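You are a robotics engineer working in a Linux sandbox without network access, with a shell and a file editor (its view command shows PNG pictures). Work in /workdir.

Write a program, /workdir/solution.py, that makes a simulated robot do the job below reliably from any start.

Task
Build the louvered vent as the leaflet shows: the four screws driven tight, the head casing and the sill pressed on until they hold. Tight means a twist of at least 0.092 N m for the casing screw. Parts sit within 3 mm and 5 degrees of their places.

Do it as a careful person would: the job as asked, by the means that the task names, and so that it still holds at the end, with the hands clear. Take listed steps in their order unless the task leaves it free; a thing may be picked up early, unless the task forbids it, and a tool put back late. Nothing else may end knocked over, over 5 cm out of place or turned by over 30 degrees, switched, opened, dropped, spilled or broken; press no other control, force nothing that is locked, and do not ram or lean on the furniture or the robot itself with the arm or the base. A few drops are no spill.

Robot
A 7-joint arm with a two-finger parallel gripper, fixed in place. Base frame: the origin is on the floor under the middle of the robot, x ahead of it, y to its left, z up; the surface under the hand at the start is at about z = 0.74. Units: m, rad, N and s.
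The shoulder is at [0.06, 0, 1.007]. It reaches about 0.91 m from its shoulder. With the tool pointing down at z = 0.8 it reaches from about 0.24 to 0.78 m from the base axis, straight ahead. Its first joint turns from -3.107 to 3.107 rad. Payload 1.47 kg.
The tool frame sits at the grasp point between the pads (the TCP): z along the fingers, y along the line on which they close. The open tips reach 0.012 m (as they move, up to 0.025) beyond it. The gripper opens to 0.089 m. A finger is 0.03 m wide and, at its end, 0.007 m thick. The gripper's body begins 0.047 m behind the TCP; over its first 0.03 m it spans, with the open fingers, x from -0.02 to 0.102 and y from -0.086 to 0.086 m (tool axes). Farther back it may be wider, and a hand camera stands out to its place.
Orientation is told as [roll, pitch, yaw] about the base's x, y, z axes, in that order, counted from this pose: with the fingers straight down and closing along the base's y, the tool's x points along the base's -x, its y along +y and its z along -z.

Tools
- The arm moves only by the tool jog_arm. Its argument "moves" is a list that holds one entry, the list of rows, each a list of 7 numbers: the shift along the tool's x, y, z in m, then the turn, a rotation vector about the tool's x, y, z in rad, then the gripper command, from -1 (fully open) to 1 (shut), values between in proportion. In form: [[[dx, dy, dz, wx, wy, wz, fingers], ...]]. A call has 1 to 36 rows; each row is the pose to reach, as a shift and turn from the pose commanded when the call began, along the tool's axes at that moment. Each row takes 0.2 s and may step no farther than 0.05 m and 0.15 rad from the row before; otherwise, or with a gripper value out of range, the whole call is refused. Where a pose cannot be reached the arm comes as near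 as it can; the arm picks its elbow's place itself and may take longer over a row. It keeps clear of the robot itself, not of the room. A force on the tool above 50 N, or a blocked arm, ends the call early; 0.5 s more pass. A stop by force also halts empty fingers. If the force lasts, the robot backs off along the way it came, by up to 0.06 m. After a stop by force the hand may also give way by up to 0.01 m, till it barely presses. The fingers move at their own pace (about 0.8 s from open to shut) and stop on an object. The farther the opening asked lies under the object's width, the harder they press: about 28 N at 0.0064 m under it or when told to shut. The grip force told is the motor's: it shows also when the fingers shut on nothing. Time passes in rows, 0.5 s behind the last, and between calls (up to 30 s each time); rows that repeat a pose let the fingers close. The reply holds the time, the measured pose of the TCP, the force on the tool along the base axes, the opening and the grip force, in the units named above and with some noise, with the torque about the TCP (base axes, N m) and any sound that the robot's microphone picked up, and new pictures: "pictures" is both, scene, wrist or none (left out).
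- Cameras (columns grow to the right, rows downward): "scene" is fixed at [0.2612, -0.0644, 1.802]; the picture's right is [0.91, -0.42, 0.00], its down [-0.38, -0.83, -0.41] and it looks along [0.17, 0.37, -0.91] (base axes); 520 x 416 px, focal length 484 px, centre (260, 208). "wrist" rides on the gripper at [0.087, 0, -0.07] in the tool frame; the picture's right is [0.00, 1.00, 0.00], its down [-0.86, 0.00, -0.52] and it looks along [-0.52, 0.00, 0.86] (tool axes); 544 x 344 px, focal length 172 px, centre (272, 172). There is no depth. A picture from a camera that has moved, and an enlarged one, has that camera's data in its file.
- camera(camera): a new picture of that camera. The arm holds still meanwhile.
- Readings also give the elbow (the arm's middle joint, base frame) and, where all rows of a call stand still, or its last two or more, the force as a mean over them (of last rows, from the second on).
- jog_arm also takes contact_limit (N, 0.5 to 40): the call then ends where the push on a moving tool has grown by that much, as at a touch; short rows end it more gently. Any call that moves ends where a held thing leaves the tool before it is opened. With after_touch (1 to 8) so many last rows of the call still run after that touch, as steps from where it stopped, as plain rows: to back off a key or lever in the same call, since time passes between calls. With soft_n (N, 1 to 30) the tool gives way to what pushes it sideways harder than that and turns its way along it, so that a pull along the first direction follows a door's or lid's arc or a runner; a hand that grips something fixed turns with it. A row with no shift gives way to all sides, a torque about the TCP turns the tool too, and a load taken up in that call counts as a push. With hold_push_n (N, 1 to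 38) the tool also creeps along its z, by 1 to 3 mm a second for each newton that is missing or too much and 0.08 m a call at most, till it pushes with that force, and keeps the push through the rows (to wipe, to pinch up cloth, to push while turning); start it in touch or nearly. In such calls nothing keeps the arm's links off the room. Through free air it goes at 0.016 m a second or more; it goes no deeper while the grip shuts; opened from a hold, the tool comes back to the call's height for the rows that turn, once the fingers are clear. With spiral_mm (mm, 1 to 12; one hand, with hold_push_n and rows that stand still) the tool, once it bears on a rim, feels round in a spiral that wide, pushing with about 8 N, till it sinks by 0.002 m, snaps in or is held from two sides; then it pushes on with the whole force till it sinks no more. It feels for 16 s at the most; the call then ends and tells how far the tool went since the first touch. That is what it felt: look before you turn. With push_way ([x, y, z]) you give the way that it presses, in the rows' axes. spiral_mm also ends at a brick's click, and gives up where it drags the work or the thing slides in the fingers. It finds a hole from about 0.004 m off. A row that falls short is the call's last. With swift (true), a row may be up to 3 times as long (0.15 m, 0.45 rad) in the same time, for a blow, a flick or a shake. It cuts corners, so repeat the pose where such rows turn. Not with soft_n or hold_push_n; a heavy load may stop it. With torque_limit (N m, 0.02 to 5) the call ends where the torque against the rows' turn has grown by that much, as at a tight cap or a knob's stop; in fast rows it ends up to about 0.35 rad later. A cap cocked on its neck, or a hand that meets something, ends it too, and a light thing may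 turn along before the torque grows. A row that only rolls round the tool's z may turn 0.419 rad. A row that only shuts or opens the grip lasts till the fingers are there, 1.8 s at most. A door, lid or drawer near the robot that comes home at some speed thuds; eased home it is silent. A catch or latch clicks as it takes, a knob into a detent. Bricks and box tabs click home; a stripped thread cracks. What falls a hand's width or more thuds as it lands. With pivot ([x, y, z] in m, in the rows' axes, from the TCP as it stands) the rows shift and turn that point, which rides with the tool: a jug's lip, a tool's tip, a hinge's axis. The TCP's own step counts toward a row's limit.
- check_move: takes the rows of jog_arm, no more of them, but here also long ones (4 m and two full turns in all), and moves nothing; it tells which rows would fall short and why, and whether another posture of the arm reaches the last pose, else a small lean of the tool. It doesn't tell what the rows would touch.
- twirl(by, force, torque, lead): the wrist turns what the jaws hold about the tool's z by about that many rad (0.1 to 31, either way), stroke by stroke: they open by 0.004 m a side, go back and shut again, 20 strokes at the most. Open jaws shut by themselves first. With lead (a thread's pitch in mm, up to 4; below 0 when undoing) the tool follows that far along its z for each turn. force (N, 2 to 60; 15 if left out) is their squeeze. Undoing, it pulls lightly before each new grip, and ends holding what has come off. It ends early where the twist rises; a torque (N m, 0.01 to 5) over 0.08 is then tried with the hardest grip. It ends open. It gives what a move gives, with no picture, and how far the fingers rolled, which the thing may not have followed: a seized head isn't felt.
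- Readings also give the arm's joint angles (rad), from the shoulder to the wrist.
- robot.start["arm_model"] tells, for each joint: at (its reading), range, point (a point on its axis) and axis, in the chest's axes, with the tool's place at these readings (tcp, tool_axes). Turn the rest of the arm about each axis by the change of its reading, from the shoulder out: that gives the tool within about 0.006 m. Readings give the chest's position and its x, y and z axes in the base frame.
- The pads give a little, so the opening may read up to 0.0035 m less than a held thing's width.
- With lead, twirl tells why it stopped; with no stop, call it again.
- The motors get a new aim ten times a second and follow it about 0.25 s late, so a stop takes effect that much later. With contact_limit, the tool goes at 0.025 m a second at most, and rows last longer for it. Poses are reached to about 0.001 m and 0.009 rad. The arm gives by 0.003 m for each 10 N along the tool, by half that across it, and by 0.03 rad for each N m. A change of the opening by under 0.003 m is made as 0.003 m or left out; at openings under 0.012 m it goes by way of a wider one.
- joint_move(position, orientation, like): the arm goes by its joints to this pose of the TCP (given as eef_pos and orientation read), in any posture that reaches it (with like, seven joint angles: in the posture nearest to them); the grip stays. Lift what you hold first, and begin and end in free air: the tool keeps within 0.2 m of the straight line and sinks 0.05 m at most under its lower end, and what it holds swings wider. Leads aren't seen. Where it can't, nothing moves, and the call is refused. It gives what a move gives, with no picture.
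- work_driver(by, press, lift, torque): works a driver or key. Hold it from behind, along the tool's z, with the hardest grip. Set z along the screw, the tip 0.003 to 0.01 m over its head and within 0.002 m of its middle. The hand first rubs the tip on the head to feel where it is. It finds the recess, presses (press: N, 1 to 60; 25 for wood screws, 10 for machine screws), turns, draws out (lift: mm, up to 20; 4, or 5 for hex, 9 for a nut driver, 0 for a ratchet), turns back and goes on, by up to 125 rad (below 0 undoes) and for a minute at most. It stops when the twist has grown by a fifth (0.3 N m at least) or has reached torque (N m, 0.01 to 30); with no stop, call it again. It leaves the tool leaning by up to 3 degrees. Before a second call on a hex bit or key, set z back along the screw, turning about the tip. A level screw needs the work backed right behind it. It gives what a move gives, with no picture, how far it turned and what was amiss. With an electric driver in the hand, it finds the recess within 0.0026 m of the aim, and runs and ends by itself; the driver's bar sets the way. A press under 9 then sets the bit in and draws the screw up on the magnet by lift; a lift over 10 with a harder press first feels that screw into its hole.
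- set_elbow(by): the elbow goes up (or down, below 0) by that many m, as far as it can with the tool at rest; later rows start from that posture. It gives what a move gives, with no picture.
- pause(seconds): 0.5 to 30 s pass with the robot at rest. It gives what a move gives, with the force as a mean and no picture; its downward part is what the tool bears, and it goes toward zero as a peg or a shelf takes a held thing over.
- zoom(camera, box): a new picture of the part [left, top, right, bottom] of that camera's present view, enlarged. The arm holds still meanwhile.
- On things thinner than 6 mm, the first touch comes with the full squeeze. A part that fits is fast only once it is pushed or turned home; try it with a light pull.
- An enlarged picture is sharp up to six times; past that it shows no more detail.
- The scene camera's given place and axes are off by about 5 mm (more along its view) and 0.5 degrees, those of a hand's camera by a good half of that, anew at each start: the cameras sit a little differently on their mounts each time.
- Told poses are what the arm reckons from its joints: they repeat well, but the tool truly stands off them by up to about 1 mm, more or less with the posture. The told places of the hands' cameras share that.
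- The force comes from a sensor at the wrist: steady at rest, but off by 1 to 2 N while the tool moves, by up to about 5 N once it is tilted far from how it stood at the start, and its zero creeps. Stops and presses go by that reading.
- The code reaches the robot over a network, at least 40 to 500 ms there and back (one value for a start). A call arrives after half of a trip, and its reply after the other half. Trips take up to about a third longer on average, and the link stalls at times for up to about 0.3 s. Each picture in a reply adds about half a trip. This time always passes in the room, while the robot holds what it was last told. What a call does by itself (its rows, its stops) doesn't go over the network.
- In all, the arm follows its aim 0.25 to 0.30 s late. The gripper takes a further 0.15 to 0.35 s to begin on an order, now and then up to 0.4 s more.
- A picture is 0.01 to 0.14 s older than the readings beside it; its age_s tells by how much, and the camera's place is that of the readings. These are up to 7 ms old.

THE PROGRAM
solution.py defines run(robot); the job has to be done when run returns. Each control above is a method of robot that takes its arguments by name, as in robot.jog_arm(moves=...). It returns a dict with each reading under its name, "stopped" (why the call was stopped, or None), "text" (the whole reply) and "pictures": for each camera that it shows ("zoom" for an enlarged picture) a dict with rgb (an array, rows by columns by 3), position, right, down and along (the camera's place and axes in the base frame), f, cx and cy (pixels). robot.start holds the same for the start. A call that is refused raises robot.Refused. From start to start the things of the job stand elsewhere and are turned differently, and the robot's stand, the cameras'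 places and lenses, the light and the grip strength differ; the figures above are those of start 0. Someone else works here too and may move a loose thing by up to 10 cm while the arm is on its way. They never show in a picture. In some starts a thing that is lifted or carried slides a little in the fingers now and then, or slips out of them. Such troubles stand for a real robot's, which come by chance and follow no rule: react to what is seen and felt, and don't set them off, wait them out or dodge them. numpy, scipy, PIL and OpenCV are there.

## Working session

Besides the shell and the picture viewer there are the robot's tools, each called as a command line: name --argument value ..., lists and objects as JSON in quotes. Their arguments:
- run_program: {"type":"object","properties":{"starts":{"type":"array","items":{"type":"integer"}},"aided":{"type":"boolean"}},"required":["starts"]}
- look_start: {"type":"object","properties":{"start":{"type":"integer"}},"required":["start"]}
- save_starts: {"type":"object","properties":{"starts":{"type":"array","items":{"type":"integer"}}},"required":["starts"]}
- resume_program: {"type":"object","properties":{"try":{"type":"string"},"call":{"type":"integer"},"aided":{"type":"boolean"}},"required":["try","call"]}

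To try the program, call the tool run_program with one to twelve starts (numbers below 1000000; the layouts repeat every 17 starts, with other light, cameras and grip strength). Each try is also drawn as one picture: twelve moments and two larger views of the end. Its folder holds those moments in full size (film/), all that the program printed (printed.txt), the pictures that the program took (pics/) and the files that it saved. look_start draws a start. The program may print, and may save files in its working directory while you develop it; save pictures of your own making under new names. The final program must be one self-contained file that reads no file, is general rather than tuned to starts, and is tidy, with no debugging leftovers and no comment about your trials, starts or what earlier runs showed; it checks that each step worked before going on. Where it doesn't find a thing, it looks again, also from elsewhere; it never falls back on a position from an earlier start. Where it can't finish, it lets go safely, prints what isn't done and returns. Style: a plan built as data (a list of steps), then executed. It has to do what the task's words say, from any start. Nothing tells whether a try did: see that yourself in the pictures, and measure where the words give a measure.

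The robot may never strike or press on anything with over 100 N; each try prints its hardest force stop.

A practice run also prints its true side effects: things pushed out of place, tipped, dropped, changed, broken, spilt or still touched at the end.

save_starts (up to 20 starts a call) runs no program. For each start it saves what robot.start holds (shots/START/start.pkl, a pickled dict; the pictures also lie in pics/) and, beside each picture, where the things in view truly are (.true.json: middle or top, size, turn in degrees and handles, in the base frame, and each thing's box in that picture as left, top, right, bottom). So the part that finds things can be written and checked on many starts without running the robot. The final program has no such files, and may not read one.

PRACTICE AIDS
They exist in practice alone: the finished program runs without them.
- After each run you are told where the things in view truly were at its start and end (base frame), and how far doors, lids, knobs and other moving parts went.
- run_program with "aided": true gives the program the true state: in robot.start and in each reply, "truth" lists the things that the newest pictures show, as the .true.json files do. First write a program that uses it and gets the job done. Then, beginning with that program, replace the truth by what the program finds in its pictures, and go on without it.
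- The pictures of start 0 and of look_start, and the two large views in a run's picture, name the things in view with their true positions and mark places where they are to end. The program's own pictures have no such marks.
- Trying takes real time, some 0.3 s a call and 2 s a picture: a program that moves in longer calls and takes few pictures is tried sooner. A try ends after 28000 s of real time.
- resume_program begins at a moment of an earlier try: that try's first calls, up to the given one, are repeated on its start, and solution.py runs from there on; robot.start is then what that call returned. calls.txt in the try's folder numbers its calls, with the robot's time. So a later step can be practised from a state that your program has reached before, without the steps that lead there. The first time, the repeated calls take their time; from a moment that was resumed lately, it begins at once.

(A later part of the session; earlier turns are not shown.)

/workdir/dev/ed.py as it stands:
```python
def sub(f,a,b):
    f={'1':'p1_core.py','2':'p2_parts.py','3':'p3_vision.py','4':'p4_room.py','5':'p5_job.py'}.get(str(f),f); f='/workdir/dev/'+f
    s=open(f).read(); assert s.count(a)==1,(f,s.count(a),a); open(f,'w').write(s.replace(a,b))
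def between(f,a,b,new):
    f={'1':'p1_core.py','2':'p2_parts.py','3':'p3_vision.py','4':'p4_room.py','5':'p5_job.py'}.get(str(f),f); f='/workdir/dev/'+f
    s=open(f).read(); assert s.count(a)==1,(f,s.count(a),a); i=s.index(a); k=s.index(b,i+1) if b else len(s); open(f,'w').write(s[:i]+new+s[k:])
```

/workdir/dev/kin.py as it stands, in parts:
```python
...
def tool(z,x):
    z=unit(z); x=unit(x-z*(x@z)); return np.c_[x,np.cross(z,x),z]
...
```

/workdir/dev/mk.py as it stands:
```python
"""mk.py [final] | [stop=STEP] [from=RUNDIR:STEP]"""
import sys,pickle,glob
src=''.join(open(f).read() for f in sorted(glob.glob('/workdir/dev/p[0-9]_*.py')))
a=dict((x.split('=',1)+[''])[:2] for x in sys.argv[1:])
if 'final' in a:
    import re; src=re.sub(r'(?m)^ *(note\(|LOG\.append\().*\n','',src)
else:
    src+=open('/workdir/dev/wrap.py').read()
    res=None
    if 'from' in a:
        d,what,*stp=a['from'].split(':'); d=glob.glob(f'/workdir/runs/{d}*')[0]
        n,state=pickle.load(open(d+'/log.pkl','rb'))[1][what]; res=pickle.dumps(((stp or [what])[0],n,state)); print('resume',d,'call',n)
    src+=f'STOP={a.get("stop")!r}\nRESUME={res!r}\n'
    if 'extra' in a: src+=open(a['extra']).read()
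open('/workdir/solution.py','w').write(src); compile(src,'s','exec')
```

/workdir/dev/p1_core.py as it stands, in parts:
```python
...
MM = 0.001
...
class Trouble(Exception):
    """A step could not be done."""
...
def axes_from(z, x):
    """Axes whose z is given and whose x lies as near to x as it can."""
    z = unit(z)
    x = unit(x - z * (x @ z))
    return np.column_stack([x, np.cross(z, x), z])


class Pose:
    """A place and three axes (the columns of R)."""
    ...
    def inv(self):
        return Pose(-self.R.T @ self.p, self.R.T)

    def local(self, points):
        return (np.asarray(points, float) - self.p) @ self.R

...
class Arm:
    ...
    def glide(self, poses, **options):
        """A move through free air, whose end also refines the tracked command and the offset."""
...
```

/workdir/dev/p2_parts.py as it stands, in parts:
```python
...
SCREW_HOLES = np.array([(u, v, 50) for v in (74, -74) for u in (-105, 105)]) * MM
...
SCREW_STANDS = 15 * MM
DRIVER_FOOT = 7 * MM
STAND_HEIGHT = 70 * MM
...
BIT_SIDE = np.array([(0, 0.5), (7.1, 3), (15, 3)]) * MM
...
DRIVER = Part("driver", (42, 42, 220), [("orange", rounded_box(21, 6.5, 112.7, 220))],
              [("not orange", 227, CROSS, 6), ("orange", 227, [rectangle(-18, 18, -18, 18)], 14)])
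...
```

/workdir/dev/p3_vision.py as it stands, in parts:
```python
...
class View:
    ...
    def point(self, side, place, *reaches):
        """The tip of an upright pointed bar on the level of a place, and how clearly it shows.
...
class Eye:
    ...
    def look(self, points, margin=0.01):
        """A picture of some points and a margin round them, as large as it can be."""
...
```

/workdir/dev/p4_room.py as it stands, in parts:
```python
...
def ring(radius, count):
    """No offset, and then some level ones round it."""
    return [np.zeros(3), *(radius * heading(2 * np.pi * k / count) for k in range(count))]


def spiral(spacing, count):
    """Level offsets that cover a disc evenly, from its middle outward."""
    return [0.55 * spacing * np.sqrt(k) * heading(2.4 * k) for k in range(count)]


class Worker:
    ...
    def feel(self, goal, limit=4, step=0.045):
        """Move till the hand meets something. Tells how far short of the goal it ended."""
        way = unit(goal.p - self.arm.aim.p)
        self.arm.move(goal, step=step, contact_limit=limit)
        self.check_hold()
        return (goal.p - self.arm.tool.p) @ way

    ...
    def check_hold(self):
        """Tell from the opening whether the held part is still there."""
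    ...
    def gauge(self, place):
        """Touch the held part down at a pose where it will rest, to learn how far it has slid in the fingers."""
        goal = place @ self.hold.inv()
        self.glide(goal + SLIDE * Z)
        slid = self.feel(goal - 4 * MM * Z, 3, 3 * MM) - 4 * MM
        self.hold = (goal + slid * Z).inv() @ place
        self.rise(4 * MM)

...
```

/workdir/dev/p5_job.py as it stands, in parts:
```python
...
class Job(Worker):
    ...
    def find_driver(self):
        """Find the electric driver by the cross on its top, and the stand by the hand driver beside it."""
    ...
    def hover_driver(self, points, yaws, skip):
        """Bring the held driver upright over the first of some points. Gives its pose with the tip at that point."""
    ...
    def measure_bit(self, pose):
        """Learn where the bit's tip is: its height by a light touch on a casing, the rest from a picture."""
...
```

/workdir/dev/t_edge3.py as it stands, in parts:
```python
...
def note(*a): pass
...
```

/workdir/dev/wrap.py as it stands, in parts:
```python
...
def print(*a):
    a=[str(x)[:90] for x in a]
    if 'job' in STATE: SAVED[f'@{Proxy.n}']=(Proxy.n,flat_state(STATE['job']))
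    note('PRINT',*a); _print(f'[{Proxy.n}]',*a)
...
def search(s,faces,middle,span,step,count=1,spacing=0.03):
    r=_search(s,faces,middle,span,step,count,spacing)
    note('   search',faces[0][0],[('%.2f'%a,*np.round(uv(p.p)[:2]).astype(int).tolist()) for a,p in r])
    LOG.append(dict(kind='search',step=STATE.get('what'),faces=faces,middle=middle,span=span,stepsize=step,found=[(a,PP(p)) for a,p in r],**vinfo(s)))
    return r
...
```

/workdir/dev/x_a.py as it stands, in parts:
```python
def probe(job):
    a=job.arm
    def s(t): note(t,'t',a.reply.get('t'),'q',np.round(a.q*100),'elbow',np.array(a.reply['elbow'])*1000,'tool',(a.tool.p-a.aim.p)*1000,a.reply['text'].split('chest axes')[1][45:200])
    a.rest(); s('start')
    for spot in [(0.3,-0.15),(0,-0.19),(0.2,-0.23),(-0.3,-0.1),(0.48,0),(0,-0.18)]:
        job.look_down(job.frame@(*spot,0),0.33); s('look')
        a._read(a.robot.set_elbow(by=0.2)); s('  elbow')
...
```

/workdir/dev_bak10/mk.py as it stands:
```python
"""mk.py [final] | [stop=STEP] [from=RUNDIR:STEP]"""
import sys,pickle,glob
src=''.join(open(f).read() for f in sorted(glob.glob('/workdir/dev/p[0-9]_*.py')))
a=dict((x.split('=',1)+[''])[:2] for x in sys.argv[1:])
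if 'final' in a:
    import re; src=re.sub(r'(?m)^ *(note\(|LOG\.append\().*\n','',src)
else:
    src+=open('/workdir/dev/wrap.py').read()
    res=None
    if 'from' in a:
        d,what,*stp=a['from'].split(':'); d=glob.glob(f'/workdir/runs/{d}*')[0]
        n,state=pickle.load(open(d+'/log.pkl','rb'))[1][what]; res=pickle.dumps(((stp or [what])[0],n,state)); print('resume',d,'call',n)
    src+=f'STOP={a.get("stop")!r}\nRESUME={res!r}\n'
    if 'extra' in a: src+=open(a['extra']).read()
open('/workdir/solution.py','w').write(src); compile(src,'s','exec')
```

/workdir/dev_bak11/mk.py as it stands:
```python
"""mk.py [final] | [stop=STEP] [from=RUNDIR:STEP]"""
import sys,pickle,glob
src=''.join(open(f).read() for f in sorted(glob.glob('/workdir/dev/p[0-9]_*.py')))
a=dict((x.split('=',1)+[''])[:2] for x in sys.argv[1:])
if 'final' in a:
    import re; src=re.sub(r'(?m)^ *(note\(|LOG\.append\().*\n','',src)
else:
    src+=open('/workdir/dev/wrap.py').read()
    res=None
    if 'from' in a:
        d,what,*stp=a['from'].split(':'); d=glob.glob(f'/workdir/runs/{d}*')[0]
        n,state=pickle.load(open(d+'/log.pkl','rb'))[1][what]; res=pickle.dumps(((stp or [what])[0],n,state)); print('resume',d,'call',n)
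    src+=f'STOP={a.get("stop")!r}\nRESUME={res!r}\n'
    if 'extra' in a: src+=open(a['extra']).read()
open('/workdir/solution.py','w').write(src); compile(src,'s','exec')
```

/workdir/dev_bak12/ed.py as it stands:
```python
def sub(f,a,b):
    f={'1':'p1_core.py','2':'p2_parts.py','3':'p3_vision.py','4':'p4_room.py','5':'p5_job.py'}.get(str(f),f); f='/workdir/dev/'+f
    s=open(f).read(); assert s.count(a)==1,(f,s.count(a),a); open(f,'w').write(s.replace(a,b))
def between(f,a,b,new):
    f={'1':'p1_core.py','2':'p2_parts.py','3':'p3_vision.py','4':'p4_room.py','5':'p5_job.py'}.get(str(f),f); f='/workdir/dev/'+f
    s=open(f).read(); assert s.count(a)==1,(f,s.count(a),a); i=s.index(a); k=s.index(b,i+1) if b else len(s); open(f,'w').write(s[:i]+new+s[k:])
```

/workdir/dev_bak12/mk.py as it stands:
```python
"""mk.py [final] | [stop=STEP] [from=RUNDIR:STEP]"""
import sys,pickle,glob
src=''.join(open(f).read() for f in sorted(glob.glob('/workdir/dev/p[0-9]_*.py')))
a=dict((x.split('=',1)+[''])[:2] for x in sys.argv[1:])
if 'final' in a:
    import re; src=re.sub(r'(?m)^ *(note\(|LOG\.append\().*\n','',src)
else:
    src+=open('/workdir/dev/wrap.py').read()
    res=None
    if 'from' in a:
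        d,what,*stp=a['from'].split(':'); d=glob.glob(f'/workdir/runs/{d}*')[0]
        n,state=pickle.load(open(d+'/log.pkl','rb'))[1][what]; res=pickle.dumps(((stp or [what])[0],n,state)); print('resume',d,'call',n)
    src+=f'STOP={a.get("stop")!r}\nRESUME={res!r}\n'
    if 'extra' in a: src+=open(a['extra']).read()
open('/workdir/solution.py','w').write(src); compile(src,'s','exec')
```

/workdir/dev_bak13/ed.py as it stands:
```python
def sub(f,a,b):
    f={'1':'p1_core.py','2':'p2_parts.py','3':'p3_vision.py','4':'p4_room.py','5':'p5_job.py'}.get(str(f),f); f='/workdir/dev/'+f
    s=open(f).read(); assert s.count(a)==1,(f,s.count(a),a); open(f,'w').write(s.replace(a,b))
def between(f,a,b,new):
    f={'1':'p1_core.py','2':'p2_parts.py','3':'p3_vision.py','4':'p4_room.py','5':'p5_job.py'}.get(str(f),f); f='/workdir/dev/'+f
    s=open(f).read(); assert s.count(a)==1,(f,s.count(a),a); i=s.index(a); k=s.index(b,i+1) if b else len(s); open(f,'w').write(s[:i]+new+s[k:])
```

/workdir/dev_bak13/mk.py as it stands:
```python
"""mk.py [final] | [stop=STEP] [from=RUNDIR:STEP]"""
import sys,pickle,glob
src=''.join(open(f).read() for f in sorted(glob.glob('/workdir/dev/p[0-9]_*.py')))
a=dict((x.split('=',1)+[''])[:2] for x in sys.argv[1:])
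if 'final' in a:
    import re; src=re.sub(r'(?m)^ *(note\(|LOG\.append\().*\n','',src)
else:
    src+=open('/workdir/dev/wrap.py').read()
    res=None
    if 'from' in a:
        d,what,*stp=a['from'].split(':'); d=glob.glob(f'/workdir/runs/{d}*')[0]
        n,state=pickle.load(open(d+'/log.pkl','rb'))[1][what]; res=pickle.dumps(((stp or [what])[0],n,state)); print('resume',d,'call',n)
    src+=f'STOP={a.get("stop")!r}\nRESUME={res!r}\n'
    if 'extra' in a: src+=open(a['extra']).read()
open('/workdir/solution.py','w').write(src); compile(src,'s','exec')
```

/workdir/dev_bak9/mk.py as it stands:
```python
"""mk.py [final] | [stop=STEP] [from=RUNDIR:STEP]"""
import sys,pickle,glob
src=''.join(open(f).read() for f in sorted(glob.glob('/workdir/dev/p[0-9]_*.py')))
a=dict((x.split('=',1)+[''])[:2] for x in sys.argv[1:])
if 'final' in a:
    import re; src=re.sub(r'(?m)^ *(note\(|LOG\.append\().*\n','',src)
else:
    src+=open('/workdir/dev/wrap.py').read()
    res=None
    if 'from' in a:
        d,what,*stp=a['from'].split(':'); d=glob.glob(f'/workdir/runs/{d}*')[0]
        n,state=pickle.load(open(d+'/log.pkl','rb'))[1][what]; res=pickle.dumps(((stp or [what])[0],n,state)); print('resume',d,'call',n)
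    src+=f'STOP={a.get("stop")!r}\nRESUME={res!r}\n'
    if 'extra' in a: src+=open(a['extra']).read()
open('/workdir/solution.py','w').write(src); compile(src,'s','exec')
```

```bash
cd /workdir/dev; sed -n '/def take_driver/,/def fit_end/p' p5_job.py
```

```text
    def take_driver(self):
        self.find_driver()
        options = []
        for side, skew, (lean, height, back) in product(range(4), (0, 5, -5, 10, -10, 15, -15), DRIVER_GRIPS):
            yaw = self.driver.yaw + (90 * side + skew) * DEG
            grip = Pose(self.driver @ (height * MM * Z) + back * MM * heading(yaw), grasp(Z, yaw, lean * DEG, 0).R)
            options.append((abs(skew) / 20 + abs(lean + 30) / 60, grip))
        grip = self.choose(options, "take the driver", lambda grip: self.untried(grip) and min(
            self.merit(grip + rise * Z, 0.07, ["driver"]) for rise in (0, 0.09)))
        self.arm.set_gap(0.07)
        self.travel(grip - 0.08 * grip.z)
        pose, share = self.eye.look(self.driver @ DRIVER.corners).fit(DRIVER, self.driver, STANDING, 4 * MM)
        if share < 0.5 or np.linalg.norm(pose @ DRIVER.middle - self.driver @ DRIVER.middle) > 7 * MM:
            self.tried.append(grip)
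            raise Trouble("the driver is no longer seen where it was")
        hold = grip.inv() @ Pose(self.driver.p, axes_from(Z, grip.x))
        if self.feel(grip) > 4 * MM or not self.shut_on(DRIVER, hold, 45 * MM, 7 * MM):
            self.glide(grip - 0.08 * grip.z)
            raise Trouble("the fingers missed the driver")
        self.driver_yaw = (grip @ hold).yaw
        self.room.drop("driver")
        self.glide(self.arm.aim + 0.09 * Z, step=0.01)

    def hover_driver(self, points, yaws, skip):
        """Bring the held driver upright over the first of some points. Gives its pose with the tip at that point."""
        def merit(yaw):
            goals = [Pose.flat(*point, yaw) @ self.hold.inv() for point in points]
            worth = min(self.merit(goal, skip=skip) for goal in goals)
            return worth * self.nearness(goals[0]) if worth > 0 else worth

        pose = Pose.flat(*points[0], self.choose(yaws, "bring the driver there", merit))
        self.travel(pose @ self.hold.inv() + 0.045 * Z)
        return pose

    def measure_bit(self, pose):
        """Learn where the bit's tip is: its height by a light touch on a casing, the rest from a picture."""
        self.gauge(pose)
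        for rise in (0.014, 0.008):
            self.rise(rise)
            driver = self.arm.tool @ self.hold
            tip, score = self.eye.look(driver.p, 0.025).point(BIT_SIDE, driver.p, 0.035, 0.008)
            note("   BIT", score, driver.local(tip) * 1000, self.hold.inv().p * 1000)
            if score > 0.5:
                pivot = driver @ (self.hold.inv().p * Z)
                self.hold = self.arm.tool.inv() @ Pose(tip, axes_from(pivot - tip, driver.x))
                return

    def run_driver(self):
        """Press the driver down, which runs it, till its clutch clicks or it sinks no more. Tells which."""
        self.arm.sounds.clear()
        still = 0
        for push in (8, 10, 10, 10, 10, 12, 12, 12):
            height = self.arm.tool.p[2]
            self.arm.bear_down(push, 9)
            self.check_hold()
            still = still + 1 if height - self.arm.tool.p[2] < 0.5 * MM else 0
            if self.arm.heard("click") or still == 3:
                break
        return self.arm.heard("click")

    def free_bit(self):
        """Draw the bit out of a screw. It binds there, and would lift the frame, until push and twist are off it."""
        slack, pull = 0.03, 3
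        for _ in range(30):
            push, twist = self.arm.force[2] - self.unloaded[0], self.arm.moment[2] - self.unloaded[1]
            tip = Pose(self.arm.aim @ self.hold.p)
            note("   FREE", push, twist * 100)
            if abs(push) > 2.5:
                self.arm.move(self.arm.aim + np.clip(push / 2.2, -2, 5) * MM * Z)
            elif abs(twist) > slack:
                back = np.copysign(min(0.004 + abs(twist) / 20, 0.025), twist)
                self.arm.move(tip @ Pose(R=turn(Z * back)) @ tip.inv() @ self.arm.aim)
                slack += 0.003
            else:
                stopped = self.arm.move(self.arm.aim + 0.012 * Z, step=2 * MM, contact_limit=pull + max(push, 0))
                if not stopped and self.arm.force[2] > self.unloaded[0] - 3:
                    self.arm.ease_off(0.015)
                    return self.check_hold()
                slack, pull = 0, min(pull + 0.7, 7)
        raise Trouble("the bit sticks in the screw")

    def drive_screw(self, screw):
        if screw in self.tight:
            return self.free_bit() if self.part is DRIVER else None
        if self.part is not DRIVER:
            self.take_driver()
        head = self.heads[screw]
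        beside = head - np.sign(SCREW_HOLES[screw, 0]) * (0.045 + 0.005 * self.tries) * self.frame.x
        yaws = [(abs(np.sin(swing)) / 8, self.frame.yaw + swing) for swing in np.arange(24) * np.pi / 12]
        pose = self.hover_driver([beside, head], yaws, ["frame", f"screw {screw}"])
        self.measure_bit(pose)
        for offset in ring(2.2 * MM, 4 if self.tries else 0):
            goal = Pose(head + offset, pose.R) @ self.hold.inv()
            self.glide(goal + (SCREW_STANDS + 8 * MM) * Z)
            self.unloaded = self.arm.force[2], self.arm.moment[2]
            touch = self.feel(goal + 4 * MM * Z, 3, 2.5 * MM) + 4 * MM
            note("drive", offset, touch)
            if touch > 6 * MM or self.tries > 1:
                if self.run_driver():
                    self.tight.add(screw)
                    self.room.drop(f"screw {screw}")
                    return self.free_bit()
                self.free_bit()
            self.glide(goal + (SCREW_STANDS + 8 * MM) * Z)
        raise Trouble("the screw is not tight")

    def lower_driver(self, goal):
        """Feel the held driver into its stand: coarsely till the bit finds the hole, then finely till all goes in."""
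        offsets, found = spiral(3.5 * MM, 12 + 6 * self.tries), False
        while offsets:
            over = goal + offsets.pop(0)
            self.glide(over + 0.03 * Z)
            short = self.feel(over - (STAND_HEIGHT - DRIVER_FOOT + 3 * MM) * Z, 3)
            if short < 0.04:
                return
            self.glide(over + 0.03 * Z)
            if short < 0.062 and not found:
                goal, offsets, found = over, spiral(1.7 * MM, 18)[1:], True
        raise Trouble("the driver does not go into its stand")

    def return_driver(self):
        """Put the driver back into its stand; if it has left the hand, see that it stands there."""
        if self.part is not DRIVER:
            return self.find_driver()
        mouth = self.on_table(self.driver.p) + STAND_HEIGHT * Z
        yaws = [(abs(swing), self.driver_yaw + swing) for swing in np.arange(-2, 3) * 6 * DEG]
        self.lower_driver(self.hover_driver([mouth], yaws, ["stand"]) @ self.hold.inv())
        self.let_go(0.07)
        self.arm.move(self.arm.aim - 0.08 * self.arm.aim.z)
        self.room.put("driver", self.driver, DRIVER_BOX)

    # ---- the sill and the head casing

    def fit_end(self, part, u, yaws):
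```

```bash
cd /workdir/dev; cat > e_.py <<'E'
exec(open('ed.py').read())
sub(5,'slack, pull = 0.03, 3\n','slack, pull, turned = 0.03, 3, 0.0\n')
sub(5,'''            tip = Pose(self.arm.aim @ self.hold.p)
            note("   FREE"''','''            tip, back = Pose(self.arm.aim @ self.hold.p), np.copysign(min(0.004 + abs(twist) / 20, 0.025), twist)
            note("   FREE"''')
sub(5,'''            elif abs(twist) > slack:
                back = np.copysign(min(0.004 + abs(twist) / 20, 0.025), twist)
''','''            elif abs(twist) > slack and abs(turned + back) < 0.15:
''')
sub(5,'                slack += 0.003\n','                slack, turned = slack + 0.003, turned + back\n')
E
python3 e_.py; sed -n '/def free_bit/,/def drive_screw/p' p5_job.py
python3 - <<'E'
import glob,re,numpy as np
tot=[]
for f in glob.glob('/workdir/runs/1[0-3]*/log.txt'):
    turned=0;mx=0;n=0;last=-9
    for l in open(f):
        m=re.match(r'\[(\d+)\]    FREE (\S+) (\S+)',l)
        if m:
            p,t=float(m[2]),float(m[3])/100
            if abs(p)<=2.5 and abs(t)>0.04:
                turned+=np.copysign(min(0.004+abs(t)/20,0.025),t); mx=max(mx,abs(turned))
            n+=1
        elif '==' in l or 'drive [' in l:
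            if n: tot.append((mx,n,f))
            turned=mx=n=0
tot.sort(reverse=True); print(len(tot)); print(*tot[:8],sep='\n'); print(np.percentile([t[0] for t in tot],[50,90,99]))
E
```

```text
    def free_bit(self):
        """Draw the bit out of a screw. It binds there, and would lift the frame, until push and twist are off it."""
        slack, pull, turned = 0.03, 3, 0.0
        for _ in range(30):
            push, twist = self.arm.force[2] - self.unloaded[0], self.arm.moment[2] - self.unloaded[1]
            tip, back = Pose(self.arm.aim @ self.hold.p), np.copysign(min(0.004 + abs(twist) / 20, 0.025), twist)
            note("   FREE", push, twist * 100)
            if abs(push) > 2.5:
                self.arm.move(self.arm.aim + np.clip(push / 2.2, -2, 5) * MM * Z)
            elif abs(twist) > slack and abs(turned + back) < 0.15:
                self.arm.move(tip @ Pose(R=turn(Z * back)) @ tip.inv() @ self.arm.aim)
                slack, turned = slack + 0.003, turned + back
            else:
                stopped = self.arm.move(self.arm.aim + 0.012 * Z, step=2 * MM, contact_limit=pull + max(push, 0))
                if not stopped and self.arm.force[2] > self.unloaded[0] - 3:
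                    self.arm.ease_off(0.015)
                    return self.check_hold()
                slack, pull = 0, min(pull + 0.7, 7)
        raise Trouble("the bit sticks in the screw")

    def drive_screw(self, screw):
337
(np.float64(0.3515000000000002), 58, '/workdir/runs/132_start235/log.txt')
(np.float64(0.08500000000000002), 11, '/workdir/runs/114_start172/log.txt')
(np.float64(0.07200000000000001), 10, '/workdir/runs/131_start223/log.txt')
(np.float64(0.0675), 13, '/workdir/runs/122_start201/log.txt')
(np.float64(0.067), 13, '/workdir/runs/120_start181/log.txt')
(np.float64(0.0635), 11, '/workdir/runs/132_start235/log.txt')
(np.float64(0.061), 8, '/workdir/runs/108_start157/log.txt')
(np.float64(0.058499999999999996), 9, '/workdir/runs/120_start175/log.txt')
[0.025   0.0409  0.06732]
```

```bash
cd /workdir/dev; python3 mk.py "from=132_start235:drive screw 3" "stop=sill"
```

```text
resume /workdir/runs/132_start235 call 505
```

resume_program --try "132_start235" --call 505

```text
start 235: the program ran to its end; ended at 1218 s after 126 calls; force stops 0; side effects: none; picture: runs/133_start235/film.png
truly, at the start (base frame, m): louver slat middle [0.232, 0.515, 0.774], turned 45.0 degrees; louver slat middle [0.252, 0.535, 0.774], turned 45.0 degrees; louver slat middle [0.272, 0.554, 0.774], turned 45.0 degrees; louver slat middle [0.291, 0.574, 0.774], turned 45.0 degrees; louver slat middle [0.311, 0.594, 0.774], turned 45.0 degrees; louver slat middle [0.331, 0.614, 0.774], turned 45.0 degrees; louver slat middle [0.351, 0.633, 0.774], turned 45.0 degrees; louver slat middle [0.371, 0.653, 0.774], turned 45.0 degrees; louver slat middle [0.39, 0.673, 0.774], turned 45.0 degrees; side casing middle [0.426, 0.254, 0.746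], turned -41.0 degrees; side casing middle [0.458, 0.363, 0.746], turned -41.0 degrees; head casing middle [0.659, 0.18, 0.755], turned 154.0 degrees; dark sill middle [0.765, 0.113, 0.753], turned -43.0 degrees; vent frame middle [0.569, 0.428, 0.769], turned -45.0 degrees
truly, at the end (base frame, m): louver slat middle [0.49, 0.507, 0.767], turned -45.0 degrees; louver slat middle [0.569, 0.428, 0.767], turned -45.0 degrees; louver slat middle [0.549, 0.448, 0.767], turned -45.0 degrees; louver slat middle [0.529, 0.468, 0.767], turned -45.0 degrees; louver slat middle [0.51, 0.488, 0.767], turned -45.0 degrees; side casing middle [0.517, 0.376, 0.796], turned -45.0 degrees; side casing middle [0.621, 0.48, 0.796], turned 135.0 degrees; head casing middle [0.659, 0.18, 0.755], turned 154.0 degrees; dark sill middle [0.765, 0.113, 0.753], turned -43.0 degrees; electric cross screwdriver middle [0.869, 0.309, 0.899], turned -80.0 degrees; way bar (green end pushed in: it drives in; red: o middle [0.863, 0.307, 0.849], slid to 0.005 (shut -0.005, open 0.005); cross screwdriver middle [0.896, 0.227, 0.841], turned -69.0 degrees; electric cross screwdriver shaft middle [0.868, 0.306, 0.795], turned to -3973.4 degrees (shut 0.0, open 360.0); tool block middle [0.883, 0.266, 0.775], turned -69.0 degrees; vent frame middle [0.569, 0.428, 0.769], turned -45.0 degrees; vent leaflet middle [0.73, 0.651, 0.873], turned -41.0 degrees
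truly, parts that move: way bar (green end pushed in: it drives in; red: o slides from -5 (shut) to 5 (open) mm: 5 at the start, 5 to 5 on the way, 5 at the end; electric cross screwdriver shaft turns from 0 (shut) to 360 (open) degrees: -3973.4 at the start, -3973.4 to -3973.4 on the way, -3973.4 at the end
[547] put the driver back: the driver does not go into its stand
[631] exit
```

```bash
cd /workdir/runs; grep -v jog_arm 133_start235/log.txt | cut -c1-170 | head -90; cat ../dev/wrap.py | head -80; awk '/== put the driver back/{f=1} /== sill/{f=0} f' 132_start235/log.txt | cut -c1-200
```

```text
[505] == drive screw 3 t None
[505]    FREE -0.5 -4.0
[506]    FREE 0.20000000000000018 -3.0
[508] == drive screw 4 t 1000.8
[508]    FREE -0.2999999999999998 -2.0
[510] == put the driver back t 1004.0
[513]    feel short 64.3 tcp [294.7 118.9 238.1] q [ 0.2  1.   0.3  0.9 -0.8  0.5 -2.4]
[516]    feel short 74.5 tcp [292.3 118.8 248.3] q [ 0.2  1.   0.3  0.9 -0.8  0.5 -2.4]
[519]    feel short 74.4 tcp [297.  117.4 248.2] q [ 0.2  1.   0.3  0.9 -0.8  0.5 -2.5]
[522]    feel short 74.7 tcp [294.2 122.4 248.5] q [ 0.2  1.   0.3  0.8 -0.8  0.5 -2.5]
[525]    feel short 68.5 tcp [292.3 116.1 242.3] q [ 0.2  1.   0.3  0.9 -0.8  0.5 -2.4]
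[528]    feel short 74.8 tcp [298.4 119.6 248.6] q [ 0.2  1.   0.3  0.8 -0.8  0.5 -2.5]
[531]    feel short 74.5 tcp [290.2 121.2 248.3] q [ 0.2  1.   0.3  0.9 -0.8  0.5 -2.5]
[534]    feel short 78.2 tcp [295.7 113.9 252. ] q [ 0.2  1.   0.3  0.9 -0.8  0.5 -2.4]
[537]    feel short 78.4 tcp [296.8 123.7 252.2] q [ 0.3  1.1  0.3  0.8 -0.8  0.5 -2.5]
[540]    feel short 74.7 tcp [289.  116.  248.5] q [ 0.2  1.   0.3  0.9 -0.8  0.5 -2.4]
[543]    feel short 78.4 tcp [300.4 116.9 252.2] q [ 0.2  1.   0.3  0.8 -0.8  0.5 -2.5]
[546]    feel short 78.2 tcp [291.3 124.5 252. ] q [ 0.3  1.   0.3  0.8 -0.8  0.5 -2.5]
[547] PRINT put the driver back: the driver does not go into its stand
[551]    feel short 78.3 tcp [294.3 118.5 252.1] q [ 0.2  1.   0.3  0.9 -0.8  0.5 -2.5]
[554]    feel short 78.3 tcp [292.2 118.4 252.1] q [ 0.2  1.   0.3  0.9 -0.8  0.5 -2.5]
[557]    feel short 78.3 tcp [296.9 117.2 252.1] q [ 0.2  1.   0.3  0.9 -0.8  0.5 -2.5]
[560]    feel short 78.2 tcp [294.1 122.3 252. ] q [ 0.3  1.   0.3  0.8 -0.8  0.5 -2.5]
[563]    feel short 72.9 tcp [292.  115.4 246.7] q [ 0.2  1.   0.3  0.9 -0.8  0.5 -2.4]
[566]    feel short 78.2 tcp [299.1 120.3 252. ] q [ 0.2  1.   0.3  0.8 -0.8  0.5 -2.5]
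[569]    feel short 78.2 tcp [289.7 121.6 252. ] q [ 0.3  1.   0.3  0.8 -0.8  0.5 -2.5]
[572]    feel short 78.1 tcp [296.  114.9 251.9] q [ 0.2  1.   0.3  0.9 -0.8  0.5 -2.4]
[575]    feel short 78.2 tcp [296.7 124.1 252. ] q [ 0.3  1.1  0.3  0.8 -0.8  0.5 -2.5]
[578]    feel short 71.3 tcp [289.  116.7 245.1] q [ 0.3  1.   0.3  0.9 -0.8  0.5 -2.4]
[581]    feel short 78.2 tcp [300.3 116.9 252. ] q [ 0.2  1.   0.3  0.9 -0.8  0.5 -2.5]
[584]    feel short 78.3 tcp [290.9 125.1 252.1] q [ 0.3  1.   0.3  0.8 -0.8  0.5 -2.5]
[587]    feel short 68.5 tcp [292.1 113.2 242.3] q [ 0.2  1.   0.3  0.9 -0.8  0.5 -2.4]
[590]    feel short 78.2 tcp [300.8 122.3 252. ] q [ 0.3  1.   0.3  0.8 -0.7  0.5 -2.5]
[593]    feel short 71.7 tcp [288.4 119.  245.5] q [ 0.3  1.   0.3  0.9 -0.8  0.5 -2.4]
[596]    feel short 78.4 tcp [298.4 113.  252.2] q [ 0.2  1.   0.3  0.9 -0.8  0.5 -2.5]
[599]    feel short 78.6 tcp [295.  126.2 252.3] q [ 0.3  1.1  0.3  0.8 -0.7  0.6 -2.5]
[602]    feel short 49.7 tcp [289.  113.3 223.5] q [ 0.3  1.   0.2  1.  -0.8  0.4 -2.4]
[605]    feel short 45.4 tcp [288.4 113.4 219.2] q [ 0.3  1.   0.2  1.  -0.8  0.4 -2.4]
[608]    feel short 42.6 tcp [289.5 113.7 216.4] q [ 0.3  1.   0.2  1.  -0.8  0.4 -2.4]
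[611]    feel short 76.8 tcp [288.5 115.1 250.6] q [ 0.3  1.   0.3  0.9 -0.8  0.5 -2.4]
[614]    feel short 45.6 tcp [287.1 111.4 219.4] q [ 0.3  1.   0.2  1.  -0.8  0.4 -2.4]
[617]    feel short 78.1 tcp [290.  114.  251.9] q [ 0.2  1.   0.3  0.9 -0.8  0.5 -2.4]
[620]    feel short 72.6 tcp [286.7 113.7 246.4] q [ 0.3  1.   0.3  0.9 -0.8  0.5 -2.4]
[623]    feel short 72.7 tcp [288.9 111.5 246.5] q [ 0.2  1.   0.3  1.  -0.8  0.5 -2.4]
[626]    feel short 77.9 tcp [290.  115.9 251.7] q [ 0.3  1.   0.3  0.9 -0.8  0.5 -2.5]
[629]    feel short 35.0 tcp [287.2 112.8 208.8] q [ 0.3  1.   0.2  1.  -0.8  0.4 -2.4]
[631] == sill t 1217.8
[631] PRINT exit


# ======== debug wrapper (not part of the final program)
import pickle, time, copyreg, os
np.set_printoptions(precision=1, suppress=True, linewidth=200)
LOG=[]; TXT=[]; STATE={}
def note(*a):
    TXT.append(f'[{Proxy.n}] '+' '.join(str(x) for x in a))
_print=print
def print(*a):
    a=[str(x)[:90] for x in a]
    if 'job' in STATE: SAVED[f'@{Proxy.n}']=(Proxy.n,flat_state(STATE['job']))
    note('PRINT',*a); _print(f'[{Proxy.n}]',*a)
class Proxy:
    n=0; last=None; truth=None
    def __init__(s,r): s._r=r; s.start=r.start; s.Refused=r.Refused
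    def __getattr__(s,name):
        f=getattr(s._r,name)
        def call(**k):
            r=f(**k); Proxy.n+=1; Proxy.last=r
            if name in('zoom','camera'): Proxy.truth=r.get('truth')
            else:
                heard=[l for l in r['text'].split('\n') if l.startswith('heard')]
                if r.get('stopped') or heard or 'hold_push_n' in k or STATE.get('verbose'): note('   ',name,{a:b for a,b in k.items() if a not in('moves','push_way')},'stop:',(r.get('stopped') or '').replace('the force on the tool changed by as much as was asked; the commanded pose now lies on the row\'s line, as far along as the tool got','touch'),heard,'F',r.get('force'),'M',r.get('moment'),'gap',r.get('finger_gap'),'z',r['eef_pos'][2])
            return r
        return call
def PP(p): return (p.p,p.R)
def vinfo(v): return dict(levers=v.levers,q=STATE['job'].arm.q,n=v.n,cam=PP(v.camera),told=PP(v.told),table=v.table_,hand=v.hand_,truth=v.truth)
_vi=View.__init__
def vi(s,picture,levers,errors,table,hand=()):
    _vi(s,picture,levers,errors,table,hand); s.n=Proxy.n; s.table_=table; s.hand_=hand; s.truth=Proxy.truth
    LOG.append(dict(kind='view',step=STATE.get('what'),**vinfo(s)))
View.__init__=vi
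def uv(p):
    j=STATE['job']; return ((j.frame.local(p) if j.frame else p)*1000)
_fit=View.fit
def fit(s,part,pose,play,reach):
    out,share=_fit(s,part,pose,play,reach); d=pose.inv()@out
    note('   fit',part.name,'share %.2f'%share,'at',uv(out.p),'d',d.p*1000,np.degrees(turn_of(d.R)))
    LOG.append(dict(kind='fit',step=STATE.get('what'),part=part.name,pose=PP(pose),out=PP(out),play=play,reach=reach,share=share,held=STATE['job'].part is part,**vinfo(s)))
    return out,share
View.fit=fit
_search=View.search
def search(s,faces,middle,span,step,count=1,spacing=0.03):
    r=_search(s,faces,middle,span,step,count,spacing)
    note('   search',faces[0][0],[('%.2f'%a,*np.round(uv(p.p)[:2]).astype(int).tolist()) for a,p in r])
    LOG.append(dict(kind='search',step=STATE.get('what'),faces=faces,middle=middle,span=span,stepsize=step,found=[(a,PP(p)) for a,p in r],**vinfo(s)))
    return r
View.search=search
_hole=View.hole
def hole(s,place,diameter,reach):
    r=_hole(s,place,diameter,reach)
    note('   hole',None if r is None else uv(s.at_height(r,place[2])))
    LOG.append(dict(kind='hole',step=STATE.get('what'),place=place,diameter=diameter,reach=reach,pixel=r,**vinfo(s)))
    return r
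View.hole=hole
_cal=Eye.calibrate
def cal(s,*a):
    r=_cal(s,*a); note('   cal',s.errors*1000,'frame',r[0].p*1000,'%.2f'%np.degrees(r[0].yaw),'miss %.2f'%(r[1]*1000)); return r
Eye.calibrate=cal
_follow=Arm.follow
def follow(s,poses,*a,**k):
    r=_follow(s,poses,*a,**k)
    if r and 'contact_limit' not in k and 'hold_push_n' not in k:
        note('   FOLLOW',r,'q',np.round(s.q*100),'want',np.round(s.model.posture(poses[-1])*100) if s.model.posture(poses[-1]) is not None else None,'off',s.tool.gap_to(poses[-1]),s.reply['text'][:200].replace('\n',' | '))
    return r
Arm.follow=follow
_unwind=Arm.unwind
def unwind(s):
    q=s.q; t=s.reply.get('t'); _unwind(s); note('   UNWIND',q,s.q,'took',s.reply['t']-(t or 0))
Arm.unwind=unwind
_feel=Worker.feel
def feel(s,goal,*a,**k):
    r=_feel(s,goal,*a,**k); note('   feel short %.1f'%(r*1000),'tcp',uv(s.arm.tool.p),'q',s.arm.q); return r
Worker.feel=feel
_shut=Worker.shut_on
def shut(s,part,*a):
    r=_shut(s,part,*a); note('   shut',part.name,r,'%.1f'%(s.arm.gap*1000),'tool z',np.round(s.frame.R.T@s.arm.tool.z*100)); return r
Worker.shut_on=shut
def held_truth(s,tag):
[619] == put the driver back t 1162.2
[622]     jog_arm {'contact_limit': 3} stop: stopped in row 3: touch [] F [-1.4, 0.9, -4.5] M [-0.06, -0.38, -0.11] gap 0.042 z 0.927
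[622]    feel short 2.1 tcp [294.3 119.9 187.5] q [ 0.4  1.1 -0.1  0.9 -0.3  0.3 -2.6]
```

```bash
cd /workdir/dev; sed -n '/    def gauge/,/^$/p' p4_room.py p5_job.py; sed -n '/def flat_state/,$p' wrap.py; grep -h "driver" ../runs/1[0-3]*/printed.txt | sort | sed 's/^\[[0-9]*\] //' | sort | uniq -c; python3 - <<'E'
import glob,re
for f in sorted(glob.glob('/workdir/runs/1[0-3]*/log.txt')):
    s=open(f).read()
    m=re.search(r'== put the driver back(.*?)== sill',s,re.S)
    if m:
        sh=re.findall(r'feel short (\S+)',m[1])
        if len(sh)>1 or float(sh[0])>8: print(f[14:-8],sh[:14],len(sh))
E
```

```text
    def gauge(self, place):
        """Touch the held part down at a pose where it will rest, to learn how far it has slid in the fingers."""
        goal = place @ self.hold.inv()
        self.glide(goal + SLIDE * Z)
        slid = self.feel(goal - 4 * MM * Z, 3, 3 * MM) - 4 * MM
        self.hold = (goal + slid * Z).inv() @ place
        self.rise(4 * MM)

def flat_state(o):
    if isinstance(o,Part): return ('#part',[k for k,v in PARTS.items() if v is o][0])
    if isinstance(o,Proxy): return ('#robot',)
    if isinstance(o,View): return None
    if type(o).__name__ in ('Pose','Arm','Eye','Room','Job','Kinematics'):
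        return ('#obj',type(o).__name__,{k:flat_state(v) for k,v in o.__dict__.items() if not(type(o).__name__=='Eye' and k=='arm') and k not in('reply','faults')})
    if isinstance(o,defaultdict): return ('#dd',[(flat_state(k),flat_state(v)) for k,v in o.items()])
    if type(o).__name__=='Ground': return None
    if isinstance(o,dict): return ('#dict',[(flat_state(k),flat_state(v)) for k,v in o.items()])
    if isinstance(o,list): return [flat_state(v) for v in o]
    if isinstance(o,tuple): return ('#tuple',[flat_state(v) for v in o])
    return o
def unflat(o):
    if isinstance(o,list): return [unflat(v) for v in o]
    if isinstance(o,tuple):
        if o[0]=='#part': return PARTS[o[1]]
        if o[0]=='#robot': return STATE['robot']
        if o[0]=='#dd': return defaultdict(list,{unflat(k):unflat(v) for k,v in o[1]})
        if o[0]=='#dict': return {unflat(k):unflat(v) for k,v in o[1]}
        if o[0]=='#tuple': return tuple(unflat(v) for v in o[1])
        x=object.__new__(globals()[o[1]]); x.__dict__.update({k:unflat(v) for k,v in o[2].items()}); return x
    return o
SAVED={}
_carry=carry_out
def carry_out(job,step):
    STATE['job']=job; STATE['what']=step[0]
    SAVED[step[0]]=(Proxy.n,flat_state(job))
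    note('==',step[0],'t',job.arm.reply.get('t'))
    if step[0]==STOP: raise SystemExit
    return _carry(job,step)
_run=run
def run(robot):
    global PLAN,Job
    robot=STATE['robot']=Proxy(robot)
    if RESUME:
        what,n,state=pickle.loads(RESUME); Proxy.n=n
        job=unflat(state); job.faults=(Trouble,robot.Refused); job.eye.arm=job.arm; job.arm.reply={'text':'','stopped':None}; job.arm.__dict__.setdefault('sounds',[])
        PLAN=PLAN[[s[0] for s in PLAN].index(what):]
        cls=Job; job.room.put('frame',job.frame,*FRAME_BOXES)
        for k,v in EXTRA.items(): job.__dict__.setdefault(k,v)
        cls.__new__=lambda c,*a:job; cls.__init__=lambda s,*a:None
    try: _run(robot)
    except SystemExit: print('exit')
    finally:
        open('log.txt','w').write('\n'.join(TXT)+'\n'); pickle.dump((LOG,SAVED),open('log.pkl','wb'))
EXTRA={'groove_shift':0.0004,'tight':set(),'unloaded':None,'source':None,'astray':{},'tried':[],'driver_yaw':None}
      1 Not done: find the frame, find the drivers, measure the frame, find the slats, slat 1, slat 2, measu
      1 Not done: near side casing, check the near side casing, stand screw 1, stand screw 2, stand screw 3, stand screw 4, drive screw 1, drive screw 2, drive screw 3, drive screw 4, put the driver back, sill, head casing, stand clear
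      1 Not done: slat 8, slat 9, measure the frame once more, far side casing, check the far side casing, near side casing, check the near side casing, stand screw 1, stand screw 2, stand screw 3, stand screw 4, drive screw 1, drive screw 2, drive screw 3, drive screw 4, put the driver back, sill, head casing, stand clear
      1 Not done: stand screw 3, stand screw 4, drive screw 1, drive screw 2, drive screw 3, drive screw 4, put the driver back, sill, head casing, stand clear
      2 Not done: stand screw 4, drive screw 1, drive screw 2, drive screw 3, drive screw 4, put the driver 
      2 Not done: stand screw 4, drive screw 1, drive screw 2, drive screw 3, drive screw 4, put the driver back, sill, head casing, stand clear
      2 [('casing screw', None), ('casing screw', None), ('cross screwdriver', None)]
      1 find the drivers: the electric driver was not found
      1 put the driver back: the driver does not go into its stand
104_start140 ['55.9', '55.3', '2.1'] 3
104_start146 ['59.0', '59.4', '37.8'] 3
104_start150 ['53.9', '2.0'] 2
108_start152 ['56.0', '56.1', '2.1'] 3
108_start157 ['41.7', '5.9'] 2
108_start159 ['55.9', '56.1', '56.1', '55.8', '55.6', '1.9'] 6
108_start160 ['56.1', '54.3', '1.8'] 3
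120_start175 ['56.0', '56.3', '2.2'] 3
120_start177 ['55.7', '55.9', '1.7'] 3
120_start179 ['41.8', '5.0'] 2
121_start186 ['56.0', '54.5', '2.2'] 3
121_start188 ['56.0', '2.1'] 2
121_start192 ['55.9', '56.0', '55.9', '55.7', '55.9', '59.3', '2.0'] 7
122_start198 ['56.2', '55.9', '2.1'] 3
122_start203 ['55.8', '55.8', '55.8', '55.7', '55.8', '55.8', '55.8', '55.9', '55.7', '54.2', '1.6'] 11
122_start204 ['55.5', '55.5', '1.9'] 3
122_start208 ['56.1', '56.1', '2.0'] 3
131_start225 ['57.3', '4.3'] 2
131_start231 ['73.6', '73.6', '71.7', '73.5', '66.8', '73.5', '73.3', '27.1'] 8
132_start237 ['61.4', '61.9', '3.9'] 3
132_start244 ['56.1', '1.9'] 2
133_start235 ['64.3', '74.5', '74.4', '74.7', '68.5', '74.8', '74.5', '78.2', '78.4', '74.7', '78.4', '78.2', '78.3', '78.3'] 39
```

```bash
cd /workdir/dev; cat > e_.py <<'E'
exec(open('ed.py').read())
between(5,'    def measure_bit(self, pose):','    def run_driver','''    def measure_bit(self, screw):
        """Learn where the bit's tip is: its height by a light touch beside a screw, the rest from a picture."""
        head = self.heads[screw]
        beside = head - np.sign(SCREW_HOLES[screw, 0]) * (0.045 + 0.005 * self.tries) * self.frame.x
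        yaws = [(abs(np.sin(swing)) / 8, self.frame.yaw + swing) for swing in np.arange(24) * np.pi / 12]
        pose = self.hover_driver([beside, head], yaws, ["frame", f"screw {screw}"])
        self.gauge(pose)
        for rise in (0.014, 0.008):
            self.rise(rise)
            driver = self.arm.tool @ self.hold
            tip, score = self.eye.look(driver.p, 0.025).point(BIT_SIDE, driver.p, 0.035, 0.008)
            note("   BIT", score, driver.local(tip) * 1000, self.hold.inv().p * 1000)
            if score > 0.5:
                pivot = driver @ (self.hold.inv().p * Z)
                self.hold = self.arm.tool.inv() @ Pose(tip, axes_from(pivot - tip, driver.x))
                break
        return Pose(head, pose.R)

''')
between(5,'''        head = self.heads[screw]
        beside = head - np.sign(SCREW_HOLES[screw, 0]) * (0.045 + 0.005 * self.tries) * self.frame.x
        yaws = [(abs(np.sin(swing)) / 8, self.frame.yaw + swing) for swing in np.arange(24) * np.pi / 12]
        pose = self.hover_driver([beside, head], yaws, ["frame", f"screw {screw}"])
        self.measure_bit(pose)''','''            self.glide(goal + (SCREW_STANDS + 8 * MM) * Z)
            self.unloaded''','''        on_screw = self.measure_bit(screw)
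        for offset in ring(2.2 * MM, 4 if self.tries else 0):
            goal = (on_screw + offset) @ self.hold.inv()
''')
between(5,'        offsets, found = spiral(3.5 * MM','        raise Trouble("the driver does not go into its stand")','''        offsets, probes, found = spiral(3.5 * MM, 12 + 6 * self.tries), [], False
        while offsets:
            over = goal + offsets.pop(0)
            self.glide(over + 0.03 * Z)
            short = self.feel(over - (STAND_HEIGHT - DRIVER_FOOT + 3 * MM) * Z, 3)
            if short < 0.04:
                return
            self.glide(over + 0.03 * Z)
            probes = sorted([*probes, (short, over)], key=lambda probe: probe[0])
            if not found and probes[0][0] < max(0.062, probes[-1][0] - 9 * MM):
                goal, offsets, found = probes[0][1], spiral(1.7 * MM, 18)[1:], True
''')
sub(5,'''            return self.find_driver()
        mouth =''','''            return self.find_driver()
        if self.tries:
            with suppress(*self.faults):
                self.measure_bit(self.tries % 4)
            self.check_hold()
        mouth =''')
E
python3 e_.py; sed -n '/def measure_bit/,/def run_driver/p;/def drive_screw/,/def fit_end/p' p5_job.py; sed -n '/    def check_hold/,/^$/p;/    def lose/,/^$/p' p4_room.py; grep -n "def __add__" -A3 p1_core.py
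sed -i 's/    if isinstance(o,list): return \[flat_state(v) for v in o\]/    if isinstance(o,set): return set(o)\n&/' wrap.py
```

```text
    def measure_bit(self, screw):
        """Learn where the bit's tip is: its height by a light touch beside a screw, the rest from a picture."""
        head = self.heads[screw]
        beside = head - np.sign(SCREW_HOLES[screw, 0]) * (0.045 + 0.005 * self.tries) * self.frame.x
        yaws = [(abs(np.sin(swing)) / 8, self.frame.yaw + swing) for swing in np.arange(24) * np.pi / 12]
        pose = self.hover_driver([beside, head], yaws, ["frame", f"screw {screw}"])
        self.gauge(pose)
        for rise in (0.014, 0.008):
            self.rise(rise)
            driver = self.arm.tool @ self.hold
            tip, score = self.eye.look(driver.p, 0.025).point(BIT_SIDE, driver.p, 0.035, 0.008)
            note("   BIT", score, driver.local(tip) * 1000, self.hold.inv().p * 1000)
            if score > 0.5:
                pivot = driver @ (self.hold.inv().p * Z)
                self.hold = self.arm.tool.inv() @ Pose(tip, axes_from(pivot - tip, driver.x))
                break
        return Pose(head, pose.R)

    def run_driver(self):
    def drive_screw(self, screw):
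        if screw in self.tight:
            return self.free_bit() if self.part is DRIVER else None
        if self.part is not DRIVER:
            self.take_driver()
        on_screw = self.measure_bit(screw)
        for offset in ring(2.2 * MM, 4 if self.tries else 0):
            goal = (on_screw + offset) @ self.hold.inv()
            self.glide(goal + (SCREW_STANDS + 8 * MM) * Z)
            self.unloaded = self.arm.force[2], self.arm.moment[2]
            touch = self.feel(goal + 4 * MM * Z, 3, 2.5 * MM) + 4 * MM
            note("drive", offset, touch)
            if touch > 6 * MM or self.tries > 1:
                if self.run_driver():
                    self.tight.add(screw)
                    self.room.drop(f"screw {screw}")
                    return self.free_bit()
                self.free_bit()
            self.glide(goal + (SCREW_STANDS + 8 * MM) * Z)
        raise Trouble("the screw is not tight")

    def lower_driver(self, goal):
        """Feel the held driver into its stand: coarsely till the bit finds the hole, then finely till all goes in."""
        offsets, probes, found = spiral(3.5 * MM, 12 + 6 * self.tries), [], False
        while offsets:
            over = goal + offsets.pop(0)
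            self.glide(over + 0.03 * Z)
            short = self.feel(over - (STAND_HEIGHT - DRIVER_FOOT + 3 * MM) * Z, 3)
            if short < 0.04:
                return
            self.glide(over + 0.03 * Z)
            probes = sorted([*probes, (short, over)], key=lambda probe: probe[0])
            if not found and probes[0][0] < max(0.062, probes[-1][0] - 9 * MM):
                goal, offsets, found = probes[0][1], spiral(1.7 * MM, 18)[1:], True
        raise Trouble("the driver does not go into its stand")

    def return_driver(self):
        """Put the driver back into its stand; if it has left the hand, see that it stands there."""
        if self.part is not DRIVER:
            return self.find_driver()
        if self.tries:
            with suppress(*self.faults):
                self.measure_bit(self.tries % 4)
            self.check_hold()
        mouth = self.on_table(self.driver.p) + STAND_HEIGHT * Z
        yaws = [(abs(swing), self.driver_yaw + swing) for swing in np.arange(-2, 3) * 6 * DEG]
        self.lower_driver(self.hover_driver([mouth], yaws, ["stand"]) @ self.hold.inv())
        self.let_go(0.07)
        self.arm.move(self.arm.aim - 0.08 * self.arm.aim.z)
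        self.room.put("driver", self.driver, DRIVER_BOX)

    # ---- the sill and the head casing

    def fit_end(self, part, u, yaws):
    def check_hold(self):
        """Tell from the opening whether the held part is still there."""
        if self.part and "left the tool" in (self.arm.reply["stopped"] or ""):
            self.arm.set_gap(0)
        if self.part and self.arm.gap < min(0.4 * self.grip_gap, self.grip_gap - 2 * MM):
            lost, self.part = self.part, None
            self.lose(lost, self.arm.tool @ self.hold @ lost.middle)
            raise Trouble(f"the {lost.name} slipped out of the fingers")

    def lose(self, part, point):
        self.astray[part] = self.on_table(point)
        self.leads[part].insert(0, self.astray[part])

75:    def __add__(self, shift):
76-        return Pose(self.p + shift, self.R)
77-
78-    def __sub__(self, shift):
```

```bash
cd /workdir/dev; cat > e_.py <<'E'
exec(open('ed.py').read())
sub(5,'''        if self.part is not DRIVER:
            return self.find_driver()
        if self.tries:
            with suppress(*self.faults):
                self.measure_bit(self.tries % 4)
            self.check_hold()
''','''        if self.part is DRIVER and self.tries:
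            with suppress(*self.faults):
                self.measure_bit(self.tries % 4)
        if self.part is not DRIVER:
            return self.find_driver()
''')
E
python3 e_.py
cat > x_drv.py <<'E'
_c2=carry_out
def carry_out(job,step):
    if step[0]=='drive screw 3': job.tight={0,1}
    if step[0]=='put the driver back':
        job.hold=job.hold+np.array([0.0,0.018,0.0])
    return _c2(job,step)
E
python3 mk.py "from=132_start235:drive screw 3" "stop=sill" extra=x_drv.py
```

```text
resume /workdir/runs/132_start235 call 505
```

resume_program --try "132_start235" --call 505

```text
start 235: the program ran to its end; ended at 2143 s after 804 calls; force stops 0; side effects: none; picture: runs/134_start235/film.png
truly, at the start (base frame, m): louver slat middle [0.232, 0.515, 0.774], turned 45.0 degrees; louver slat middle [0.252, 0.535, 0.774], turned 45.0 degrees; louver slat middle [0.272, 0.554, 0.774], turned 45.0 degrees; louver slat middle [0.291, 0.574, 0.774], turned 45.0 degrees; louver slat middle [0.311, 0.594, 0.774], turned 45.0 degrees; louver slat middle [0.331, 0.614, 0.774], turned 45.0 degrees; louver slat middle [0.351, 0.633, 0.774], turned 45.0 degrees; louver slat middle [0.371, 0.653, 0.774], turned 45.0 degrees; louver slat middle [0.39, 0.673, 0.774], turned 45.0 degrees; side casing middle [0.426, 0.254, 0.746], turned -41.0 degrees; side casing middle [0.458, 0.363, 0.746], turned -41.0 degrees; head casing middle [0.659, 0.18, 0.755], turned 154.0 degrees; dark sill middle [0.765, 0.113, 0.753], turned -43.0 degrees; vent frame middle [0.569, 0.428, 0.769], turned -45.0 degrees
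truly, at the end (base frame, m): louver slat middle [0.49, 0.507, 0.767], turned -45.0 degrees; louver slat middle [0.61, 0.389, 0.767], turned -45.0 degrees; louver slat middle [0.59, 0.409, 0.767], turned -45.0 degrees; louver slat middle [0.57, 0.429, 0.767], turned -45.0 degrees; louver slat middle [0.55, 0.448, 0.767], turned -45.0 degrees; louver slat middle [0.53, 0.468, 0.767], turned -45.0 degrees; louver slat middle [0.511, 0.488, 0.767], turned -45.0 degrees; side casing middle [0.518, 0.376, 0.796], turned -45.0 degrees; side casing middle [0.622, 0.481, 0.796], turned 135.0 degrees; head casing middle [0.659, 0.18, 0.755], turned 154.0 degrees; dark sill middle [0.765, 0.113, 0.753], turned -43.0 degrees; cross screwdriver middle [0.903, 0.228, 0.841], turned -73.0 degrees; tool block middle [0.89, 0.267, 0.775], turned -73.0 degrees; vent frame middle [0.57, 0.428, 0.769], turned -45.0 degrees; electric cross screwdriver middle [1.076, 0.263, 0.761], turned 158.0 degrees; way bar (green end pushed in: it drives in; red: o middle [1.127, 0.255, 0.761], slid to -0.005 (shut -0.005, open 0.005)
truly, parts that move: way bar (green end pushed in: it drives in; red: o slides from -5 (shut) to 5 (open) mm: 5 at the start, -5 to 5 on the way, -5 at the end; electric cross screwdriver shaft turns from 0 (shut) to 360 (open) degrees: -3834.7 at the start, -11133.7 to -3834.7 on the way, -11133.6 at the end
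[579] put the driver back: the driver does not go into its stand
[643] put the driver back: the driver does not go into its stand
[725] put the driver back: the driver does not go into its stand
[807] the driver does not go into its stand
[906] put the driver back: the driver does not go into its stand
[1024] put the driver back: the driver does not go into its stand
[1160] put the driver back: the driver does not go into its stand
[1296] the driver does not go into its stand
[1309] exit
```

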